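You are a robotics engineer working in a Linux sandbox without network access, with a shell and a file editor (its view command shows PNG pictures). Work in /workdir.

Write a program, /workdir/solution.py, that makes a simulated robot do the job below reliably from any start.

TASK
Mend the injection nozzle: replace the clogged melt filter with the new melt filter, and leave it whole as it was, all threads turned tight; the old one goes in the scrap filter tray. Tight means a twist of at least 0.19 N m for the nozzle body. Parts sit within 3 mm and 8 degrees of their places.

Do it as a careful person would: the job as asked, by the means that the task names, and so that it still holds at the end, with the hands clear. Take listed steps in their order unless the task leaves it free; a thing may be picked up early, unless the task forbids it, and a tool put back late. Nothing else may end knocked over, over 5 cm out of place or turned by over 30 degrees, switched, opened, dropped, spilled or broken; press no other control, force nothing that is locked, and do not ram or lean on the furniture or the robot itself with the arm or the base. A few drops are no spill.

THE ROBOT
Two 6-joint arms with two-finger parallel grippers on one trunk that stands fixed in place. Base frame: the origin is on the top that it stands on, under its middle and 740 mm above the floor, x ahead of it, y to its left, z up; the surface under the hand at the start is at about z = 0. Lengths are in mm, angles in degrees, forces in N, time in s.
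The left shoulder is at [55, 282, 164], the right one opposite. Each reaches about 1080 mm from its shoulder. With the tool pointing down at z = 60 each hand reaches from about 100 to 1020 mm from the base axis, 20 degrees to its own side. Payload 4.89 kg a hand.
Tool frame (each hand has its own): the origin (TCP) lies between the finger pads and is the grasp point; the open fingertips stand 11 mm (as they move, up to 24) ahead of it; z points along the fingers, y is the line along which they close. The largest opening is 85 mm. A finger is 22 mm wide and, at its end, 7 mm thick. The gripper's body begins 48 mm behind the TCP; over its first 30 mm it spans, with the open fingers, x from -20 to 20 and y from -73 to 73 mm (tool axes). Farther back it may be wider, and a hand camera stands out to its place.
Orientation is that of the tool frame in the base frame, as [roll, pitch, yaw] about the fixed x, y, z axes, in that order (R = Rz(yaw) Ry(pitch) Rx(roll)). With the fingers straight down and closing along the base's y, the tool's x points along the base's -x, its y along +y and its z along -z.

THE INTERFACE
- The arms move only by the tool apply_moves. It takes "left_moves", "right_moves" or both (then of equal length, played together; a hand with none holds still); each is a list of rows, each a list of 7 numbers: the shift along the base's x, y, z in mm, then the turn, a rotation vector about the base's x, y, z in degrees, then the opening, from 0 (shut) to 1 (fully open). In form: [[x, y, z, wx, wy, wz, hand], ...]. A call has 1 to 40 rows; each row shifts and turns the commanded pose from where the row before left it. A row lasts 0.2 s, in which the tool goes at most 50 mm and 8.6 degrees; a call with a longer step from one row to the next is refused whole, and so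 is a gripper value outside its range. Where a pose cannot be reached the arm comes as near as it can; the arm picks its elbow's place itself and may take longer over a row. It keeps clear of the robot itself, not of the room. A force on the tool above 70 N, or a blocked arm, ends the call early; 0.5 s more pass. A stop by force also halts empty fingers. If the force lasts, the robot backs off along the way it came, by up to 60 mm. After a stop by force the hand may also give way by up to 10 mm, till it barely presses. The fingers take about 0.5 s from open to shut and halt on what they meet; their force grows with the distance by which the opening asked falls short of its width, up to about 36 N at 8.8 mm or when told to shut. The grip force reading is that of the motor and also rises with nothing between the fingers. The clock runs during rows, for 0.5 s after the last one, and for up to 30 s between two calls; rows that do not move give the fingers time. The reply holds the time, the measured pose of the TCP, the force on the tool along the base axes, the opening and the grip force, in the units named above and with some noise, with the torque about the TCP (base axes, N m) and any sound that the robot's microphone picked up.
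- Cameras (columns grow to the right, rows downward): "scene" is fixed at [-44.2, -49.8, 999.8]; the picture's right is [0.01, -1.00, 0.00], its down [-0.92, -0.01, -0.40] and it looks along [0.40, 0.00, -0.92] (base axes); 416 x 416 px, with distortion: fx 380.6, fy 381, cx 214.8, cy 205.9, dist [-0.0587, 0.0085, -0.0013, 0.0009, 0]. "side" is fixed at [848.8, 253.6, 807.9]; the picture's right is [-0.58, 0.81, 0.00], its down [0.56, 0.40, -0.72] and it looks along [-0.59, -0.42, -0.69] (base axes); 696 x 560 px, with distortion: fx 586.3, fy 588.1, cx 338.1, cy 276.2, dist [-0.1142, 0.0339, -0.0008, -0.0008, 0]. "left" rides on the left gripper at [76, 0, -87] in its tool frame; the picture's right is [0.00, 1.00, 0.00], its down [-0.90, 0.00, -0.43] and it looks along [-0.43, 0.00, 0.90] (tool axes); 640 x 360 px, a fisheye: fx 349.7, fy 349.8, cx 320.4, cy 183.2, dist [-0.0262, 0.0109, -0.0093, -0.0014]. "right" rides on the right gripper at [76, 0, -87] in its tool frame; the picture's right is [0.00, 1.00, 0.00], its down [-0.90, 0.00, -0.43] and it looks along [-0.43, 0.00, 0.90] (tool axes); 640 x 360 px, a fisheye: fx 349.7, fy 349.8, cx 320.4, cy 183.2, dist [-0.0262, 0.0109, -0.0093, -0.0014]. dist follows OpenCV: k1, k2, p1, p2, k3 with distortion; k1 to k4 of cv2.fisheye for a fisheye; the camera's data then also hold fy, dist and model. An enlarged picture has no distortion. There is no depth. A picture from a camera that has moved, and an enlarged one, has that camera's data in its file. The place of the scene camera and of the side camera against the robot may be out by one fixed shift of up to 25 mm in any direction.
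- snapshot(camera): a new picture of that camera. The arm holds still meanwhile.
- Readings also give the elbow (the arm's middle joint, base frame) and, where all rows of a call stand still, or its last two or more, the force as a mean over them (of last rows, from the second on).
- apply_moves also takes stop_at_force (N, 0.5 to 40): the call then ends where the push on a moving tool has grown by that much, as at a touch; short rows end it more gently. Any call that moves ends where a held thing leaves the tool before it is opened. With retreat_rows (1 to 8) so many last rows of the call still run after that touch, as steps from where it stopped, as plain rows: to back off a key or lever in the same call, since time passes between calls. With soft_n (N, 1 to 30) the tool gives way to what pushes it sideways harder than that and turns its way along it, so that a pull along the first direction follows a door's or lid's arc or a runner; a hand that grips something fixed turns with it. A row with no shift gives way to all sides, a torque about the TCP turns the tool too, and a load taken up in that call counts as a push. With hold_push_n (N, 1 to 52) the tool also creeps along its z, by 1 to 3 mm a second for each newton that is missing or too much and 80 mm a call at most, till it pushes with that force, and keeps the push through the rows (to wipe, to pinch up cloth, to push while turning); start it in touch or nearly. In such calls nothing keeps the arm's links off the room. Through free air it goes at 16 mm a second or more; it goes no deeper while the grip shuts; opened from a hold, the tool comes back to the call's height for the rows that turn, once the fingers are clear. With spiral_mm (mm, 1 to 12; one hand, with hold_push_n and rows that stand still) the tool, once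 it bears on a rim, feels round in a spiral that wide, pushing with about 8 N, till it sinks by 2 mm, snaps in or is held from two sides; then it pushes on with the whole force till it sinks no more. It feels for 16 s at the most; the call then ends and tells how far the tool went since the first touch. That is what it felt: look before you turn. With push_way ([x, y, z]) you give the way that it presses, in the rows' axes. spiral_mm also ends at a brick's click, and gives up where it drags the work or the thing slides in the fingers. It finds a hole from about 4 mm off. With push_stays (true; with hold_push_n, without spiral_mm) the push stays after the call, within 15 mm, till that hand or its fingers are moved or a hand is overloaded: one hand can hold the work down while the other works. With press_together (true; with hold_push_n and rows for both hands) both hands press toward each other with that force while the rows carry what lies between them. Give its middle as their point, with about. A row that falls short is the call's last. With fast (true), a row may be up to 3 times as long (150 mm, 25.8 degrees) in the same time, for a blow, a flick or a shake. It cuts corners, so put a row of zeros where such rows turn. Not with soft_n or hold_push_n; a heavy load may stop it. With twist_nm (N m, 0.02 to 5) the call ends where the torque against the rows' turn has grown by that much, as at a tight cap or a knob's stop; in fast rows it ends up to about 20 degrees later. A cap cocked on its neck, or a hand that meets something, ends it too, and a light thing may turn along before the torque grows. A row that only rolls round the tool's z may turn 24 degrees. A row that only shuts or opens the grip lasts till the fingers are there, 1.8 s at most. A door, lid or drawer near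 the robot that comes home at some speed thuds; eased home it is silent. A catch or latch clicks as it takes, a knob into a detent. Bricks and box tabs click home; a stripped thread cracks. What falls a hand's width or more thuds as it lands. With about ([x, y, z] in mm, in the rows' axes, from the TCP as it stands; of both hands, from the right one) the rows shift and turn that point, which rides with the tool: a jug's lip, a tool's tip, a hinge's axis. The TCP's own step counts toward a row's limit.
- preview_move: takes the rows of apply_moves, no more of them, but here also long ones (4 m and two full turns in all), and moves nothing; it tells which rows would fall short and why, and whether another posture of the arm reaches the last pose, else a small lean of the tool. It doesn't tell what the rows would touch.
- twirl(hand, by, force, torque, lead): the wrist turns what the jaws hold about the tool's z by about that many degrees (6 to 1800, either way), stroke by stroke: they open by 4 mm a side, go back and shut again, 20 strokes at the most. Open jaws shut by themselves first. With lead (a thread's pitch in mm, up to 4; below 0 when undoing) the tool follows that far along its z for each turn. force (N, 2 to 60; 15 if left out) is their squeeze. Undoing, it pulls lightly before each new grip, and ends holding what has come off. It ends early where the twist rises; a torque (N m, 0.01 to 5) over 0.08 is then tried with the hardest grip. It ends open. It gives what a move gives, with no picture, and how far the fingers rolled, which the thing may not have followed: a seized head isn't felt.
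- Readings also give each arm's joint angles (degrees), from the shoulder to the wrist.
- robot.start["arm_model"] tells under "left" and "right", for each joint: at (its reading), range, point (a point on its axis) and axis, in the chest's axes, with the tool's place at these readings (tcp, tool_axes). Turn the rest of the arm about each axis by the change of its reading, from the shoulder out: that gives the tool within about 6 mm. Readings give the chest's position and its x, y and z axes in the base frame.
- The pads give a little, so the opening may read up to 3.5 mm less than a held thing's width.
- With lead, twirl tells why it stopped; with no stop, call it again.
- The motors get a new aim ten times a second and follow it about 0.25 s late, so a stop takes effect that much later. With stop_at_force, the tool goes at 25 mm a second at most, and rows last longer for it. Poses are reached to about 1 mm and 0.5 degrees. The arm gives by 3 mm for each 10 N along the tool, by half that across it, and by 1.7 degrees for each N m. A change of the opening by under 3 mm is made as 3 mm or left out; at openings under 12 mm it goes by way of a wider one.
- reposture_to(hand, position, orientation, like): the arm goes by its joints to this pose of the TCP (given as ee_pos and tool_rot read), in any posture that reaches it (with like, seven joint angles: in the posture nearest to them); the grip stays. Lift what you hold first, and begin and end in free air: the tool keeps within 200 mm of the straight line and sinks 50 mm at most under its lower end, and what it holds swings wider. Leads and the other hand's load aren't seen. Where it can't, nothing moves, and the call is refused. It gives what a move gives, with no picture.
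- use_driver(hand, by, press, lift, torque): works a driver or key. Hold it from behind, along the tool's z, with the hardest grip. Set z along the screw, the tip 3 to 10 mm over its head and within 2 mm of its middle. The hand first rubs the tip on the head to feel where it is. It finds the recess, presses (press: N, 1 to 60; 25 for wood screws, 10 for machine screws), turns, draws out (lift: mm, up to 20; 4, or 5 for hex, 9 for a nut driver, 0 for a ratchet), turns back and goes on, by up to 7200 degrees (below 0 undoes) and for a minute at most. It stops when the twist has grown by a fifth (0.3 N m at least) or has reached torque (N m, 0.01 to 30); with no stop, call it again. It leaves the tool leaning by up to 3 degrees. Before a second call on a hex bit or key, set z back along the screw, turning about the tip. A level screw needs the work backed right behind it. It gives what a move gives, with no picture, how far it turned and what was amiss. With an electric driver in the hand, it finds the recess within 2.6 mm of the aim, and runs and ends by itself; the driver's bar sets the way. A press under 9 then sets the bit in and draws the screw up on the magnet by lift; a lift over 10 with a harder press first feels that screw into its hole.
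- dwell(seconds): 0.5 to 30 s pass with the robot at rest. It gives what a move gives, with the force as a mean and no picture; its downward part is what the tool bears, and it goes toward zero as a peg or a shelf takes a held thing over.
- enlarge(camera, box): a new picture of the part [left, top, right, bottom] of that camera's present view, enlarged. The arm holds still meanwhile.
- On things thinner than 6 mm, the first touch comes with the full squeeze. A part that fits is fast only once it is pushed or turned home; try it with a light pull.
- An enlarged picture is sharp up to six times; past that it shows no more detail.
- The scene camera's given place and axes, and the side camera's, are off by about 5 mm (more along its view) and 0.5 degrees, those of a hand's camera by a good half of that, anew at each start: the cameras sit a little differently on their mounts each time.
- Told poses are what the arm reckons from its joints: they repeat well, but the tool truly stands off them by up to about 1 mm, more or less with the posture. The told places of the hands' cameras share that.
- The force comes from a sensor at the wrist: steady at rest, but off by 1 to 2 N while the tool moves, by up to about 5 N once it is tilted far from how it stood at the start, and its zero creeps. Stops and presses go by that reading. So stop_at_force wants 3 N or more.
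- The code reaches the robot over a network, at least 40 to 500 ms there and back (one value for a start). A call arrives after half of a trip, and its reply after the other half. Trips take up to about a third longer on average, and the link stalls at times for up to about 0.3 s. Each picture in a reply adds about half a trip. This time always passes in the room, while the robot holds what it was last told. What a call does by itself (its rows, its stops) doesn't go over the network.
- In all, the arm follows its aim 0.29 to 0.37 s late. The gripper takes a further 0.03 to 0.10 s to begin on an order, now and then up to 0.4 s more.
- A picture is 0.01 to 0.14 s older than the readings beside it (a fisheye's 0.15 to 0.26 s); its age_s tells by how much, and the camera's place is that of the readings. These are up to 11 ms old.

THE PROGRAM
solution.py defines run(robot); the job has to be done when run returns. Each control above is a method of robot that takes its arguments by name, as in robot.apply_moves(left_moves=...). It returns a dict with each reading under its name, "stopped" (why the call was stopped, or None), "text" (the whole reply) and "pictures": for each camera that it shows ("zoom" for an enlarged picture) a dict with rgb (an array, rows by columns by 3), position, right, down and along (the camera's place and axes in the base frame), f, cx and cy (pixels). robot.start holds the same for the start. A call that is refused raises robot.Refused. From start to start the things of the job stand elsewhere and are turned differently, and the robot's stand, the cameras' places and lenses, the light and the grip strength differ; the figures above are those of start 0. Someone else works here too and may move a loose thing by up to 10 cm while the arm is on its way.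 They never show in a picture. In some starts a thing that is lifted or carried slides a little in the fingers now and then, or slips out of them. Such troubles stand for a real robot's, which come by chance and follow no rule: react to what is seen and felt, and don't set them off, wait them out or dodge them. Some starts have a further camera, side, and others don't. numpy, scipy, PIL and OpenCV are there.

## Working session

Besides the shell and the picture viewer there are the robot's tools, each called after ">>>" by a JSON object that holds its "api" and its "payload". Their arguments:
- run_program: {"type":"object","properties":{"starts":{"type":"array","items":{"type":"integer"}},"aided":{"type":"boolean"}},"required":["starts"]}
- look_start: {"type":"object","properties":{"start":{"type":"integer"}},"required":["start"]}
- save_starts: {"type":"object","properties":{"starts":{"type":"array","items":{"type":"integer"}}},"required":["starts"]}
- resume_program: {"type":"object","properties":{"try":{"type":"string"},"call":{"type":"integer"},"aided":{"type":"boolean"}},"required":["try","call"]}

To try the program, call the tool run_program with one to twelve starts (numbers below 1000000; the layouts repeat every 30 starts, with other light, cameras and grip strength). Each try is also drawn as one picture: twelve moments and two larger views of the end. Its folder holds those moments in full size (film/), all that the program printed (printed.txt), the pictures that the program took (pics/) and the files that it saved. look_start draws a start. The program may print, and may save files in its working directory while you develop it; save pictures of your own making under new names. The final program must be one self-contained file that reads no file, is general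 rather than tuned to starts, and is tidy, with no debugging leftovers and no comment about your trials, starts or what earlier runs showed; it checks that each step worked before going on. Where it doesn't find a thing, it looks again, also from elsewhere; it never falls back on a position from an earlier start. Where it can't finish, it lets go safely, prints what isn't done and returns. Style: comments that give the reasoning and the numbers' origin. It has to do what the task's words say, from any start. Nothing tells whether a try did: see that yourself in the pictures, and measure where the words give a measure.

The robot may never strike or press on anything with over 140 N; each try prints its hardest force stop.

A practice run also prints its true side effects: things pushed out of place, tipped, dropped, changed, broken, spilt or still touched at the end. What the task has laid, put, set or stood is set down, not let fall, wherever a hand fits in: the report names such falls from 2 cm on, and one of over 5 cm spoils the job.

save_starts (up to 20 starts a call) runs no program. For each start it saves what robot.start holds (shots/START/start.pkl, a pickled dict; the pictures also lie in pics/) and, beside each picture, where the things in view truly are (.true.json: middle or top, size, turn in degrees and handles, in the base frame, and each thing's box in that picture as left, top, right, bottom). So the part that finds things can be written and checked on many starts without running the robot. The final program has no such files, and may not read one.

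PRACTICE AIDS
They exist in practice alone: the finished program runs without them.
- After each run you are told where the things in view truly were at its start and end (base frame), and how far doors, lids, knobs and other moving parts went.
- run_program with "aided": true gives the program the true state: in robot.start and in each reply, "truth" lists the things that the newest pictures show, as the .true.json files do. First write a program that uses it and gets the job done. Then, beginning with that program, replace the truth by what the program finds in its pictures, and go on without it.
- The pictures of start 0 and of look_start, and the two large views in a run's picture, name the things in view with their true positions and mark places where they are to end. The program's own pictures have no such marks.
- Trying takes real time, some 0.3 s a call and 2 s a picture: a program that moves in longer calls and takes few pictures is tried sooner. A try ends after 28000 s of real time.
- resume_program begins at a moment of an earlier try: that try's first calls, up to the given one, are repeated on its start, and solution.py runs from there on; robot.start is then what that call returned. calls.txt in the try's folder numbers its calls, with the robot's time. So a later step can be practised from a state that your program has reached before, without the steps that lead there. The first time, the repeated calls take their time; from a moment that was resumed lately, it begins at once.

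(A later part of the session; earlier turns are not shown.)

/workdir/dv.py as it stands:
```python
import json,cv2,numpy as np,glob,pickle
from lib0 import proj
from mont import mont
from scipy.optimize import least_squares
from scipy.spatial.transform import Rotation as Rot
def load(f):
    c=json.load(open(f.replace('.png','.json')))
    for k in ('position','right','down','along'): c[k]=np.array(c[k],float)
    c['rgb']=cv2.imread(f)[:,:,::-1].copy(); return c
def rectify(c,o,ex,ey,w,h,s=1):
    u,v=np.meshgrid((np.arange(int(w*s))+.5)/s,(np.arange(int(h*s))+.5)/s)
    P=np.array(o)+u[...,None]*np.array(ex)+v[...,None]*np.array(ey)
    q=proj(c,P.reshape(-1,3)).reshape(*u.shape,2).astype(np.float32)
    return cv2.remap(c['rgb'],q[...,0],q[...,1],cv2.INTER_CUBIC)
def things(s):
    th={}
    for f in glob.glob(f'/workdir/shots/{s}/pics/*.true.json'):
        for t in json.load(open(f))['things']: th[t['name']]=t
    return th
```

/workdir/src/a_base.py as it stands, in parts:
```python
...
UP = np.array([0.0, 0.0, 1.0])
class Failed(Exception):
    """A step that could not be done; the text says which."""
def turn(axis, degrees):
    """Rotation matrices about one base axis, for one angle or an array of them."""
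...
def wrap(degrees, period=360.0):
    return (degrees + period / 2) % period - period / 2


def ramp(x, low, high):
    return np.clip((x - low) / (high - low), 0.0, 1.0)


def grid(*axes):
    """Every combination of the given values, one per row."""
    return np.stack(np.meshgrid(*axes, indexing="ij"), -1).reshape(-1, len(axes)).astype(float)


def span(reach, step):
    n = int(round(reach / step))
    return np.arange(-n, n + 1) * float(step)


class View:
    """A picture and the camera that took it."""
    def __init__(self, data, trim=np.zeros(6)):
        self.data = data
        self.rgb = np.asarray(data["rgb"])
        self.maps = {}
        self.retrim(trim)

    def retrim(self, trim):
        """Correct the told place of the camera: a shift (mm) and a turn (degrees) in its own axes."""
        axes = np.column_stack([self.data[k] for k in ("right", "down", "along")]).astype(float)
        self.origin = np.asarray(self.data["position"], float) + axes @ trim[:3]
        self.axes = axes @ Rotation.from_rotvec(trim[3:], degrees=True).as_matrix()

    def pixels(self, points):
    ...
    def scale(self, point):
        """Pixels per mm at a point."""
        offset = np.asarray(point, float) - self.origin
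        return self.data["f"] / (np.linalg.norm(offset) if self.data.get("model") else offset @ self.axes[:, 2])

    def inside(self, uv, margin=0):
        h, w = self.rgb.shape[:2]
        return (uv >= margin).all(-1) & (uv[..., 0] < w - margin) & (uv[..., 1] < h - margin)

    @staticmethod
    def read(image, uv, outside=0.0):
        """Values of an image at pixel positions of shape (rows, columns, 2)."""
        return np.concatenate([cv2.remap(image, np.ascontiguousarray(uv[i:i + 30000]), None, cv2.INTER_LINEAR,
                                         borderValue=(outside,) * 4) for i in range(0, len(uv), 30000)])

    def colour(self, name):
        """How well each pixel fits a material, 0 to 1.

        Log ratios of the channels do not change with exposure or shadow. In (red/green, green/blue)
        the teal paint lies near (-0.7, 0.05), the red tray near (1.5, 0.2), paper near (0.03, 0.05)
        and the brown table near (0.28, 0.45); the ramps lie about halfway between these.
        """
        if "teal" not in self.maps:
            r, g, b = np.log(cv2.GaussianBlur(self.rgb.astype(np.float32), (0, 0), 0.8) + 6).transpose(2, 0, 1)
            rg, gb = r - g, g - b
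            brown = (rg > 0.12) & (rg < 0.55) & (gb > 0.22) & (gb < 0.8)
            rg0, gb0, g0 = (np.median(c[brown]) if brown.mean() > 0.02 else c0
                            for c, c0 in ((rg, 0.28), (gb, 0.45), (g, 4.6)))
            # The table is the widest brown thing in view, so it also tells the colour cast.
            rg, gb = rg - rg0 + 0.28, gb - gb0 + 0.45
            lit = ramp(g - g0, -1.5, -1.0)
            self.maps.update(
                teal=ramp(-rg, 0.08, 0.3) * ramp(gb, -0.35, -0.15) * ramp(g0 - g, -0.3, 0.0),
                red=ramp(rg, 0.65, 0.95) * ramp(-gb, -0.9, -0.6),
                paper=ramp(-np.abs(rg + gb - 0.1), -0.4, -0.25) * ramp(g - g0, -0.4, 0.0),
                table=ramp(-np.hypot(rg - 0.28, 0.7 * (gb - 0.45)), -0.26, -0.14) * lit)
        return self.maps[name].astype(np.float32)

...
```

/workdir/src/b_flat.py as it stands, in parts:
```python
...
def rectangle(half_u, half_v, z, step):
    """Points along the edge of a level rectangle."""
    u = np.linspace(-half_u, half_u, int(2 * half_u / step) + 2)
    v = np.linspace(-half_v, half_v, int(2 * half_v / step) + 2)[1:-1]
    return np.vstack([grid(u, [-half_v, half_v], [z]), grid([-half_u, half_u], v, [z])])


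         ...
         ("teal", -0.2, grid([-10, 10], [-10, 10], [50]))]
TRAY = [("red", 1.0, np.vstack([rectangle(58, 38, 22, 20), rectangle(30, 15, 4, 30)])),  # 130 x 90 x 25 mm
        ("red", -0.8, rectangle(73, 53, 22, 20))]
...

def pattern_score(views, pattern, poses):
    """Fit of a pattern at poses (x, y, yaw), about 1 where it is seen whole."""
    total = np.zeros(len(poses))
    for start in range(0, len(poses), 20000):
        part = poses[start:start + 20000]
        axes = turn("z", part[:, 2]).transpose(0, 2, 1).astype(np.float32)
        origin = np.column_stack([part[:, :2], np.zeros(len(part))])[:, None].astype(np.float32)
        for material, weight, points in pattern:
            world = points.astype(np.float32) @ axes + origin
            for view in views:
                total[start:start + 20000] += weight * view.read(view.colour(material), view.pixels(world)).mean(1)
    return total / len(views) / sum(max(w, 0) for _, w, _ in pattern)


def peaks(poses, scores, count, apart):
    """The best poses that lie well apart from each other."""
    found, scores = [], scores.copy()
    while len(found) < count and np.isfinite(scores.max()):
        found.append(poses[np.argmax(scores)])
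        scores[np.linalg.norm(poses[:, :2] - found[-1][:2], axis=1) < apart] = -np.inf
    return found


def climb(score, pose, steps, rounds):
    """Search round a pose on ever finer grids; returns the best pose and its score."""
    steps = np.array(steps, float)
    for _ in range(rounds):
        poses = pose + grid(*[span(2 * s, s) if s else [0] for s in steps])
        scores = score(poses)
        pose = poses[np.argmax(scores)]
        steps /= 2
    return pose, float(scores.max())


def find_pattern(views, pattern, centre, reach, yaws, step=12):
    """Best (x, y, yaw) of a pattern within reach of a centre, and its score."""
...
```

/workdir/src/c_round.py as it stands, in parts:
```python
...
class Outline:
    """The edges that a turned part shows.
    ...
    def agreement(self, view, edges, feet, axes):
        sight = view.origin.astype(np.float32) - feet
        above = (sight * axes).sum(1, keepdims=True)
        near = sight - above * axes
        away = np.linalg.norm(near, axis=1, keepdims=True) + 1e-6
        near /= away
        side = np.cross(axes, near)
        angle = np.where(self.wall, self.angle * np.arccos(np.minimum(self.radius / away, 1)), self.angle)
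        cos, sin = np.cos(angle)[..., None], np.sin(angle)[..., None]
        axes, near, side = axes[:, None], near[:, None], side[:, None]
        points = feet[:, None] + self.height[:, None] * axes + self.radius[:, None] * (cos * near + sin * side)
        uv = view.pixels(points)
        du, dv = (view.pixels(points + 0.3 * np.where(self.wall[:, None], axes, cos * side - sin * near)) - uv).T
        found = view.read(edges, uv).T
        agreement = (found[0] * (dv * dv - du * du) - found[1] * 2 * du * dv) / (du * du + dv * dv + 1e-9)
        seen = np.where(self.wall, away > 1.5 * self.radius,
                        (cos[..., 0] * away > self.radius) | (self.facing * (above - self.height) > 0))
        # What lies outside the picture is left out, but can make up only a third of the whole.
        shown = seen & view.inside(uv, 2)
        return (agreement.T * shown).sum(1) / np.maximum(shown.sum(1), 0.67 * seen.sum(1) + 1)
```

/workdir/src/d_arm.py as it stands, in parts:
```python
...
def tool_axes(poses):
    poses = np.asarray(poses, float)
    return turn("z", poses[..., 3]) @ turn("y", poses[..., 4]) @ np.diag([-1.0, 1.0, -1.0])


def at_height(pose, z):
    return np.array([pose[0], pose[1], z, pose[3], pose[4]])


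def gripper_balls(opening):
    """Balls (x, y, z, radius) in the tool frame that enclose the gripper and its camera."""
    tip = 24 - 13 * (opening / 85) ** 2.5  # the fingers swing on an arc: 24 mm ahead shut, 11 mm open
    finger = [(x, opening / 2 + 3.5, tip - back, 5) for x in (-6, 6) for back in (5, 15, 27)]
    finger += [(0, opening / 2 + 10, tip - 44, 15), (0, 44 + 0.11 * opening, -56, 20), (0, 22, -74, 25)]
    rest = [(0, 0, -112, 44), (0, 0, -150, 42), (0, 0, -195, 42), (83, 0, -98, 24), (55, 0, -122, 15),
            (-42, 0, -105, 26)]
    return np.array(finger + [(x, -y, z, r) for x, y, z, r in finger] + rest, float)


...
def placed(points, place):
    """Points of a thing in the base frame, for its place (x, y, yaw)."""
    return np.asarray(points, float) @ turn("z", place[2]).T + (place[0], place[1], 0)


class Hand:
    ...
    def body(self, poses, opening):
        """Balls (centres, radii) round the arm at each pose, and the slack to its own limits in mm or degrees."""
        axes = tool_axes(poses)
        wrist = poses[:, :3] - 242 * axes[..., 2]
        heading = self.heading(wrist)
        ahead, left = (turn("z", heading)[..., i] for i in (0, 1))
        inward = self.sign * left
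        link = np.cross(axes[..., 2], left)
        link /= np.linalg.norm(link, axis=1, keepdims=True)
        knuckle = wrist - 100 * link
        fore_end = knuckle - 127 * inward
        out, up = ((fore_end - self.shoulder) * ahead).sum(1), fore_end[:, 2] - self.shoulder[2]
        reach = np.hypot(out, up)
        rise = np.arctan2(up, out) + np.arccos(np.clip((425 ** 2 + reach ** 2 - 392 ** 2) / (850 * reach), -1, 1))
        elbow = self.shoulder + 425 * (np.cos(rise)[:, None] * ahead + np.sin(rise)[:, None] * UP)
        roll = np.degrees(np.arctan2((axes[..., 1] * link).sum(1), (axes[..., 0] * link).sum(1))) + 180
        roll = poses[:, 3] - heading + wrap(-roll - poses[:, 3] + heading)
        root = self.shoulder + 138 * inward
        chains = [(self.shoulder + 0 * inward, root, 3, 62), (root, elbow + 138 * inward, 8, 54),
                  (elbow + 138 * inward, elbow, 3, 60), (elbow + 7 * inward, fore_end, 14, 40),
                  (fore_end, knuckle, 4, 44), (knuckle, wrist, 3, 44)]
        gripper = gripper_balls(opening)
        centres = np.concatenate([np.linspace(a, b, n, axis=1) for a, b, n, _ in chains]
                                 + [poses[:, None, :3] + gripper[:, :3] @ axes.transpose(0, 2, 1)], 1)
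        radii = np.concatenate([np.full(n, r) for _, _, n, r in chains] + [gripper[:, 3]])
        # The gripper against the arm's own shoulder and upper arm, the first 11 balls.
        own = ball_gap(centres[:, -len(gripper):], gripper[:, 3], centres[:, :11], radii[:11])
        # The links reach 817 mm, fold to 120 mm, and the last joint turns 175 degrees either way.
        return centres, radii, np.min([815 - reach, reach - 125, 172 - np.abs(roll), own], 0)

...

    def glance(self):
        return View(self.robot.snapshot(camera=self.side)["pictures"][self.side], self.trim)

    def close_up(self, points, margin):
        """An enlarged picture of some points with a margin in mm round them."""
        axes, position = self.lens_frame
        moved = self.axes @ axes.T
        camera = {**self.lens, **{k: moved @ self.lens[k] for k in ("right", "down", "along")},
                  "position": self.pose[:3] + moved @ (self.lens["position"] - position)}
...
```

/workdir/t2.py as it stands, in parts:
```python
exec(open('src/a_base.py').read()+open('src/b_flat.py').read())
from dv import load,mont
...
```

```bash
cd /workdir && python3 - <<'E'
s=open('src/d_arm.py').read()
s=s.replace('''        roll = np.degrees(np.arctan2((axes[..., 1] * link).sum(1), (axes[..., 0] * link).sum(1))) + 180
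        roll = poses[:, 3] - heading + wrap(-roll - poses[:, 3] + heading)
''','''        roll = np.degrees(np.arctan2(-(axes[..., 1] * link).sum(1), -(axes[..., 0] * link).sum(1)))
        roll = poses[:, 3] - heading + wrap(roll - poses[:, 3] + heading)
''')
s=s.replace('''chains = [(self.shoulder + 0 * inward, root, 3, 62), (root, elbow + 138 * inward, 8, 54),
''','''top = np.broadcast_to(self.shoulder, root.shape)
        chains = [(top - 130 * UP, top, 3, 70), (top, root, 3, 62), (root, elbow + 138 * inward, 8, 54),
''')
s=s.replace('''own shoulder and upper arm, the first 11 balls''','own column, shoulder and upper arm, the first 14 balls').replace('centres[:, :11], radii[:11]','centres[:, :14], radii[:14]')
s=s.replace('''    def glance(self):
        return View(self.robot.snapshot(camera=self.side)["pictures"][self.side], self.trim)
''','''    def glance(self):
        """The camera's whole picture, with the fingers marked as hiding what is behind them."""
        view = View(self.robot.snapshot(camera=self.side)["pictures"][self.side], self.trim)
        for *centre, radius in gripper_balls(self.width)[:18]:
            centre = self.pose[:3] + self.axes @ centre
            cv2.circle(view.clear, tuple(map(int, view.pixels(centre))), int(1.3 * radius * view.scale(centre)), 0, -1)
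        return view
''')
s=s.replace('''def gripper_balls(opening):''','''def backed(poses, distance):
    """Poses drawn back along the fingers."""
    poses = np.array(poses, float)
    poses[..., :3] -= np.asarray(distance)[..., None] * tool_axes(poses)[..., 2]
    return poses


def gripper_balls(opening):''')
s=s.replace('''def at_height(pose, z):
    return np.array([pose[0], pose[1], z, pose[3], pose[4]])
''','''def at_height(poses, z):
    poses = np.array(poses, float)
    poses[..., 2] = z
    return poses
''')
open('src/d_arm.py','w').write(s)
s=open('src/a_base.py').read()
s=s.replace('''        self.maps = {}
''','''        self.clear = np.ones(self.rgb.shape[:2], np.float32)
        self.maps = {}
''')
s=s.replace('''    def inside(self, uv, margin=0):
        h, w = self.rgb.shape[:2]
        return (uv >= margin).all(-1) & (uv[..., 0] < w - margin) & (uv[..., 1] < h - margin)

''','')
s=s.replace('''    def read(image, uv, outside=0.0):
        """Values of an image at pixel positions of shape (rows, columns, 2)."""
        return np.concatenate([cv2.remap(image, np.ascontiguousarray(uv[i:i + 30000]), None, cv2.INTER_LINEAR,
                                         borderValue=(outside,) * 4) for i in range(0, len(uv), 30000)])
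''','''    def read(image, uv):
        """Values of an image at pixel positions of shape (rows, columns, 2); 0 outside it."""
        return cv2.remap(image, np.ascontiguousarray(uv), None, cv2.INTER_LINEAR)
''')
s=s.replace('''            self.maps.update(
''','''            self.maps.update(
                redness=rg,
                white=ramp(b - g0 + gb0, 0.1, 0.8) * ramp(-np.abs(rg + gb - 0.2), -0.5, -0.3),
''')
open('src/a_base.py','w').write(s)
s=open('src/b_flat.py').read()
a=s.index('def pattern_score'); b=s.index('def peaks')
s=s[:a]+'''def shown(views, material, points):
    """How well points (rows, columns, 3) fit a material, over the views that show them."""
    total, count = 0.0, 0.0
    for view in views:
        uv = view.pixels(points)
        clear = view.read(view.clear, uv)
        total, count = total + clear * view.read(view.colour(material), uv), count + clear
    return total / np.maximum(count, 1)


def pattern_score(views, pattern, poses):
    """Fit of a pattern at poses (x, y, yaw), about 1 where it is seen whole."""
    scores = []
    for part in np.array_split(poses, len(poses) // 10000 + 1):
        axes = turn("z", part[:, 2]).transpose(0, 2, 1).astype(np.float32)
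        origin = (part * (1, 1, 0))[:, None].astype(np.float32)
        scores.append(sum(weight * shown(views, material, points.astype(np.float32) @ axes + origin).mean(1)
                          for material, weight, points in pattern))
    return np.concatenate(scores) / sum(max(weight, 0) for _, weight, _ in pattern)


'''+s[b:]
s=s.replace('''        pose = poses[np.argmax(scores)]
        steps /= 2''','''        pose = poses[scores > scores.max() - 1e-4].mean(0)  # colour scores have flat tops
        steps /= 2''')
open('src/b_flat.py','w').write(s)
s=open('src/c_round.py').read()
s=s.replace('''        shown = seen & view.inside(uv, 2)
        return (agreement.T * shown).sum(1) / np.maximum(shown.sum(1), 0.67 * seen.sum(1) + 1)
''','''        clear = seen * view.read(view.clear, uv)
        return (agreement.T * clear).sum(1) / np.maximum(clear.sum(1), 0.67 * seen.sum(1) + 1)

    def find_standing(self, view, foot, reach):
        """Foot (x, y, z) of the upright part within reach of a guess, and its score."""
        def score(feet, blur=0.3):
            return self.score(view, feet, UP, blur)

        feet = foot + grid(span(reach, 1), span(reach, 1), [0])
        return max((climb(score, guess, (0.5, 0.5, 0), 3) for guess in peaks(feet, score(feet, 0.6), 4, 2.5)),
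                   key=lambda found: found[1])


class Part:
    """One of the loose parts. Sizes in mm; grip is the height over its foot at which the TCP takes it."""

    def __init__(self, name, outline, width, radius, height, grip, seat):
        self.name, self.outline = name, outline
        self.width, self.radius, self.height, self.grip, self.seat = width, radius, height, grip, seat
        self.foot = None
        self.yaw = 0.0


TIP = Outline([(1.05, 90, 1), (3.4, 90, 1), (7.5, 84, 1)])
BODY = Outline([(1.05, 90, 1), (3.4, 90, 1), (7.5, 84, 1), (17.5, 66, 0)], [(17.5, 26, 62)])
BAND = Outline([(21.4, 32, 1), (18.6, 32, 1), (21.5, 0.5, 0)], [(21.5, 3, 29)])
FILTER = Outline([(8, 46, 1), (9, 45, 1), (9, 1, 0)], [(9, 5, 42)])
BORE = Outline([(9.3, 0, 1), (12.4, -0.5, 1), (13.5, -17, 0)])
SCREWS = grid([-52, 52], [-32, 32], [12.8])  # middles of the black heads in the plate's corners


def screw_centre(view, guess):
    """Pixel of a corner screw, the patch that is not teal, or None where it is hidden."""
    u, v = np.meshgrid(span(8.5, 0.2), span(8.5, 0.2))
    radius = np.hypot(u, v)
    centre = np.array(guess, float)
    for _ in range(4):
        uv = view.pixels(centre + np.dstack([u, v, 0 * u]))
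        redness = cv2.GaussianBlur(view.read(view.colour("redness"), uv), (0, 0), 1.5)
        paint, head = np.median(redness[(radius > 6.5) & (radius < 8.5)]), np.median(redness[radius < 3.5])
        if head - paint < 0.15 or view.read(view.clear, uv).min() < 1:
            return None
        patch = ramp((redness - paint) / (head - paint), 0.35, 0.65) * (radius < 7.5)
        centre[:2] += (patch * u).sum() / patch.sum(), (patch * v).sum() / patch.sum()
    if not 60 < patch.sum() * 0.04 < 105 or patch[radius > 6.5].mean() > 0.06:  # a 10 mm head covers 79 mm2
        return None
    return view.pixels(centre)


def fit_camera(views, plate, tip_height):
    """Camera correction and plate pose that explain the screws, and the tip, in close-ups from several poses."""
    sightings = []
    for view in views:
        rough, _ = find_pattern([view], SCREWED, plate, 14, plate[2] + span(6, 2), 2)
        sightings += [(view, screw, screw_centre(view, guess)) for screw, guess in zip(SCREWS, placed(SCREWS, rough))]
        if tip_height:
            foot, score = TIP.find_standing(view, np.array([*rough[:2], tip_height - 90]), 8)
            sightings.append((view, tip_height * UP, view.pixels(foot + 90 * UP) if score > 0.3 else None))
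    sightings = [s for s in sightings if s[2] is not None]

    def misfit(x):
        for view in views:
            view.retrim(x[:6])
        points = placed([point for _, point, _ in sightings], x[6:])
        return np.array([(view.pixels(p) - uv) / view.scale(p) for (view, _, uv), p in zip(sightings, points)])

    if len(sightings) < 10:
        raise Failed("the fixture's screws cannot be made out")
    # Sightings are good to about 0.2 mm; a hand camera sits some 4 mm and 0.3 degrees off its told place.
    prior = np.array([4, 4, 6, 0.35, 0.35, 0.35])
    start = np.concatenate([np.zeros(6), plate])
    x = start + least_squares(lambda dx: np.concatenate([misfit(start + dx).ravel() / 0.2, dx[:6] / prior]), np.zeros(9),
                              jac=lambda dx: np.column_stack([np.concatenate([(misfit(start + dx + e) - misfit(start + dx - e)).ravel() / 0.2, 2 * e[:6] / prior]) / 0.1 for e in 0.05 * np.eye(9)]),
                              loss="soft_l1").x
    return x[:6], x[6:], np.linalg.norm(misfit(x), axis=1)


def terminal_yaw(views, foot):
    """Direction of the white terminal on a band that stands at foot, and how clearly it shows."""
    poses = grid([foot[0]], [foot[1]], np.arange(0, 360, 1.0))
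    pattern = [("white", 1.0, grid([23, 25.5], [-4, -2, 0, 2, 4], [foot[2] + 23])),
               ("white", -1.0, grid([23, 25.5], [-10, -8, 8, 10], [foot[2] + 23]))]
    scores = pattern_score(views, pattern, poses)
    scores = np.convolve(np.tile(scores, 3), np.hanning(13) / 6, "same")[360:720]
    return float(np.argmax(scores)), float(scores.max())
''')
open('src/c_round.py','w').write(s)
s=open('src/b_flat.py').read()
s=s.replace('''TRAY = [''','''SCREWED = [("teal", 1.0, np.vstack([grid([-59, -45, 45, 59], [-32, 32], [12]), grid([-52, 52], [-39, -25, 25, 39], [12])])),
           ("teal", -1.0, grid([-54.5, -49.5, 49.5, 54.5], [-34.5, -29.5, 29.5, 34.5], [13])),
           ("teal", -0.5, rectangle(65, 45, 8, 20))]
TRAY = [''')
open('src/b_flat.py','w').write(s)
E
cat > t3.py <<'E'
exec(''.join(open(f'src/{f}.py').read() for f in ('a_base','b_flat','c_round','d_arm')))
from dv import load,mont
np.set_printoptions(precision=2,suppress=True,linewidth=150)
import time
for ns,tip in (((20,26,31,36,41,46,50),130),((20,26,31,36,41,46,50),0),((20,26,31),130),((36,41,46,50),130),((20,31,36,46),130)):
    V=[View(load(f'runs/010_start0/pics/{n:03d}_zoom.png')) for n in ns]; t=time.time()
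    trim,plate,res=fit_camera(V,np.array([303,-37,92.]),tip); print(trim,plate,len(res),res.mean(),res.max(),terminal_yaw(V,[*plate[:2],62]),time.time()-t)
V=[View(load(f'runs/010_start0/pics/{n:03d}_zoom.png'),trim) for n in (20,26,31,36,41,46,50)]
for v in V: print(terminal_yaw([v],[*plate[:2],62]),BAND.find_standing(v,np.array([300,-40,62]),8),BODY.find_standing(v,np.array([300,-40,40]),8))
E
python3 t3.py
```

```text
[ 1.95  0.69 -6.05  0.18  0.19  0.07] [300.37 -40.64  89.91] 34 0.2105215536974319 0.42231815597821853 (180.0, 0.6060546780863633) 1.578521490097046
[ 1.88  0.18 -5.87  0.11  0.19  0.11] [300.36 -40.64  89.87] 27 0.16949938739567555 0.5117645629609555 (180.0, 0.6047620437580602) 0.4944570064544678
[ 2.1   1.14 -5.23  0.26  0.16  0.09] [300.43 -40.65  89.86] 15 0.1464030088958097 0.28372007263365984 (180.0, 0.6508070376022437) 0.46478867530822754
[ 2.08  1.29 -6.09  0.32  0.16  0.04] [300.3  -40.62  89.95] 19 0.16860482595251244 0.44729830814769306 (179.0, 0.5773945994320668) 0.7979001998901367
[ 2.04  0.64 -6.11  0.16  0.19  0.06] [300.37 -40.71  89.92] 20 0.19618358350947807 0.39982534659849595 (180.0, 0.6108548976699583) 0.7732272148132324
(180.0, 0.8021738790176018) (array([300.12, -40.62,  62.  ]), 0.5931828597496296) (array([300.25, -40.62,  40.  ]), 0.7143348791660407)
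(184.0, 0.5959592091857777) (array([300.25, -40.25,  62.  ]), 0.5913184593463766) (array([300.38, -40.5 ,  40.  ]), 0.7056430914463141)
(180.0, 0.6245207762687374) (array([301.  , -40.62,  62.  ]), 0.5857708371918777) (array([300.62, -40.62,  40.  ]), 0.71460327735314)
(182.0, 0.4862136049389469) (array([300.5 , -40.12,  62.  ]), 0.558719043073983) (array([300.38, -40.81,  40.  ]), 0.7166910416040665)
(179.0, 0.799762309525182) (array([301.12, -40.38,  62.  ]), 0.5603230575035358) (array([300.12, -40.31,  40.  ]), 0.7097595899533002)
(179.0, 0.5535394892458778) (array([300.25, -40.88,  62.  ]), 0.5343328673264076) (array([300.38, -40.25,  40.  ]), 0.6704876728546925)
(178.0, 0.46524213687142096) (array([300.12, -40.62,  62.  ]), 0.4757921942349138) (array([300.62, -40.25,  40.  ]), 0.6649962694216998)
```

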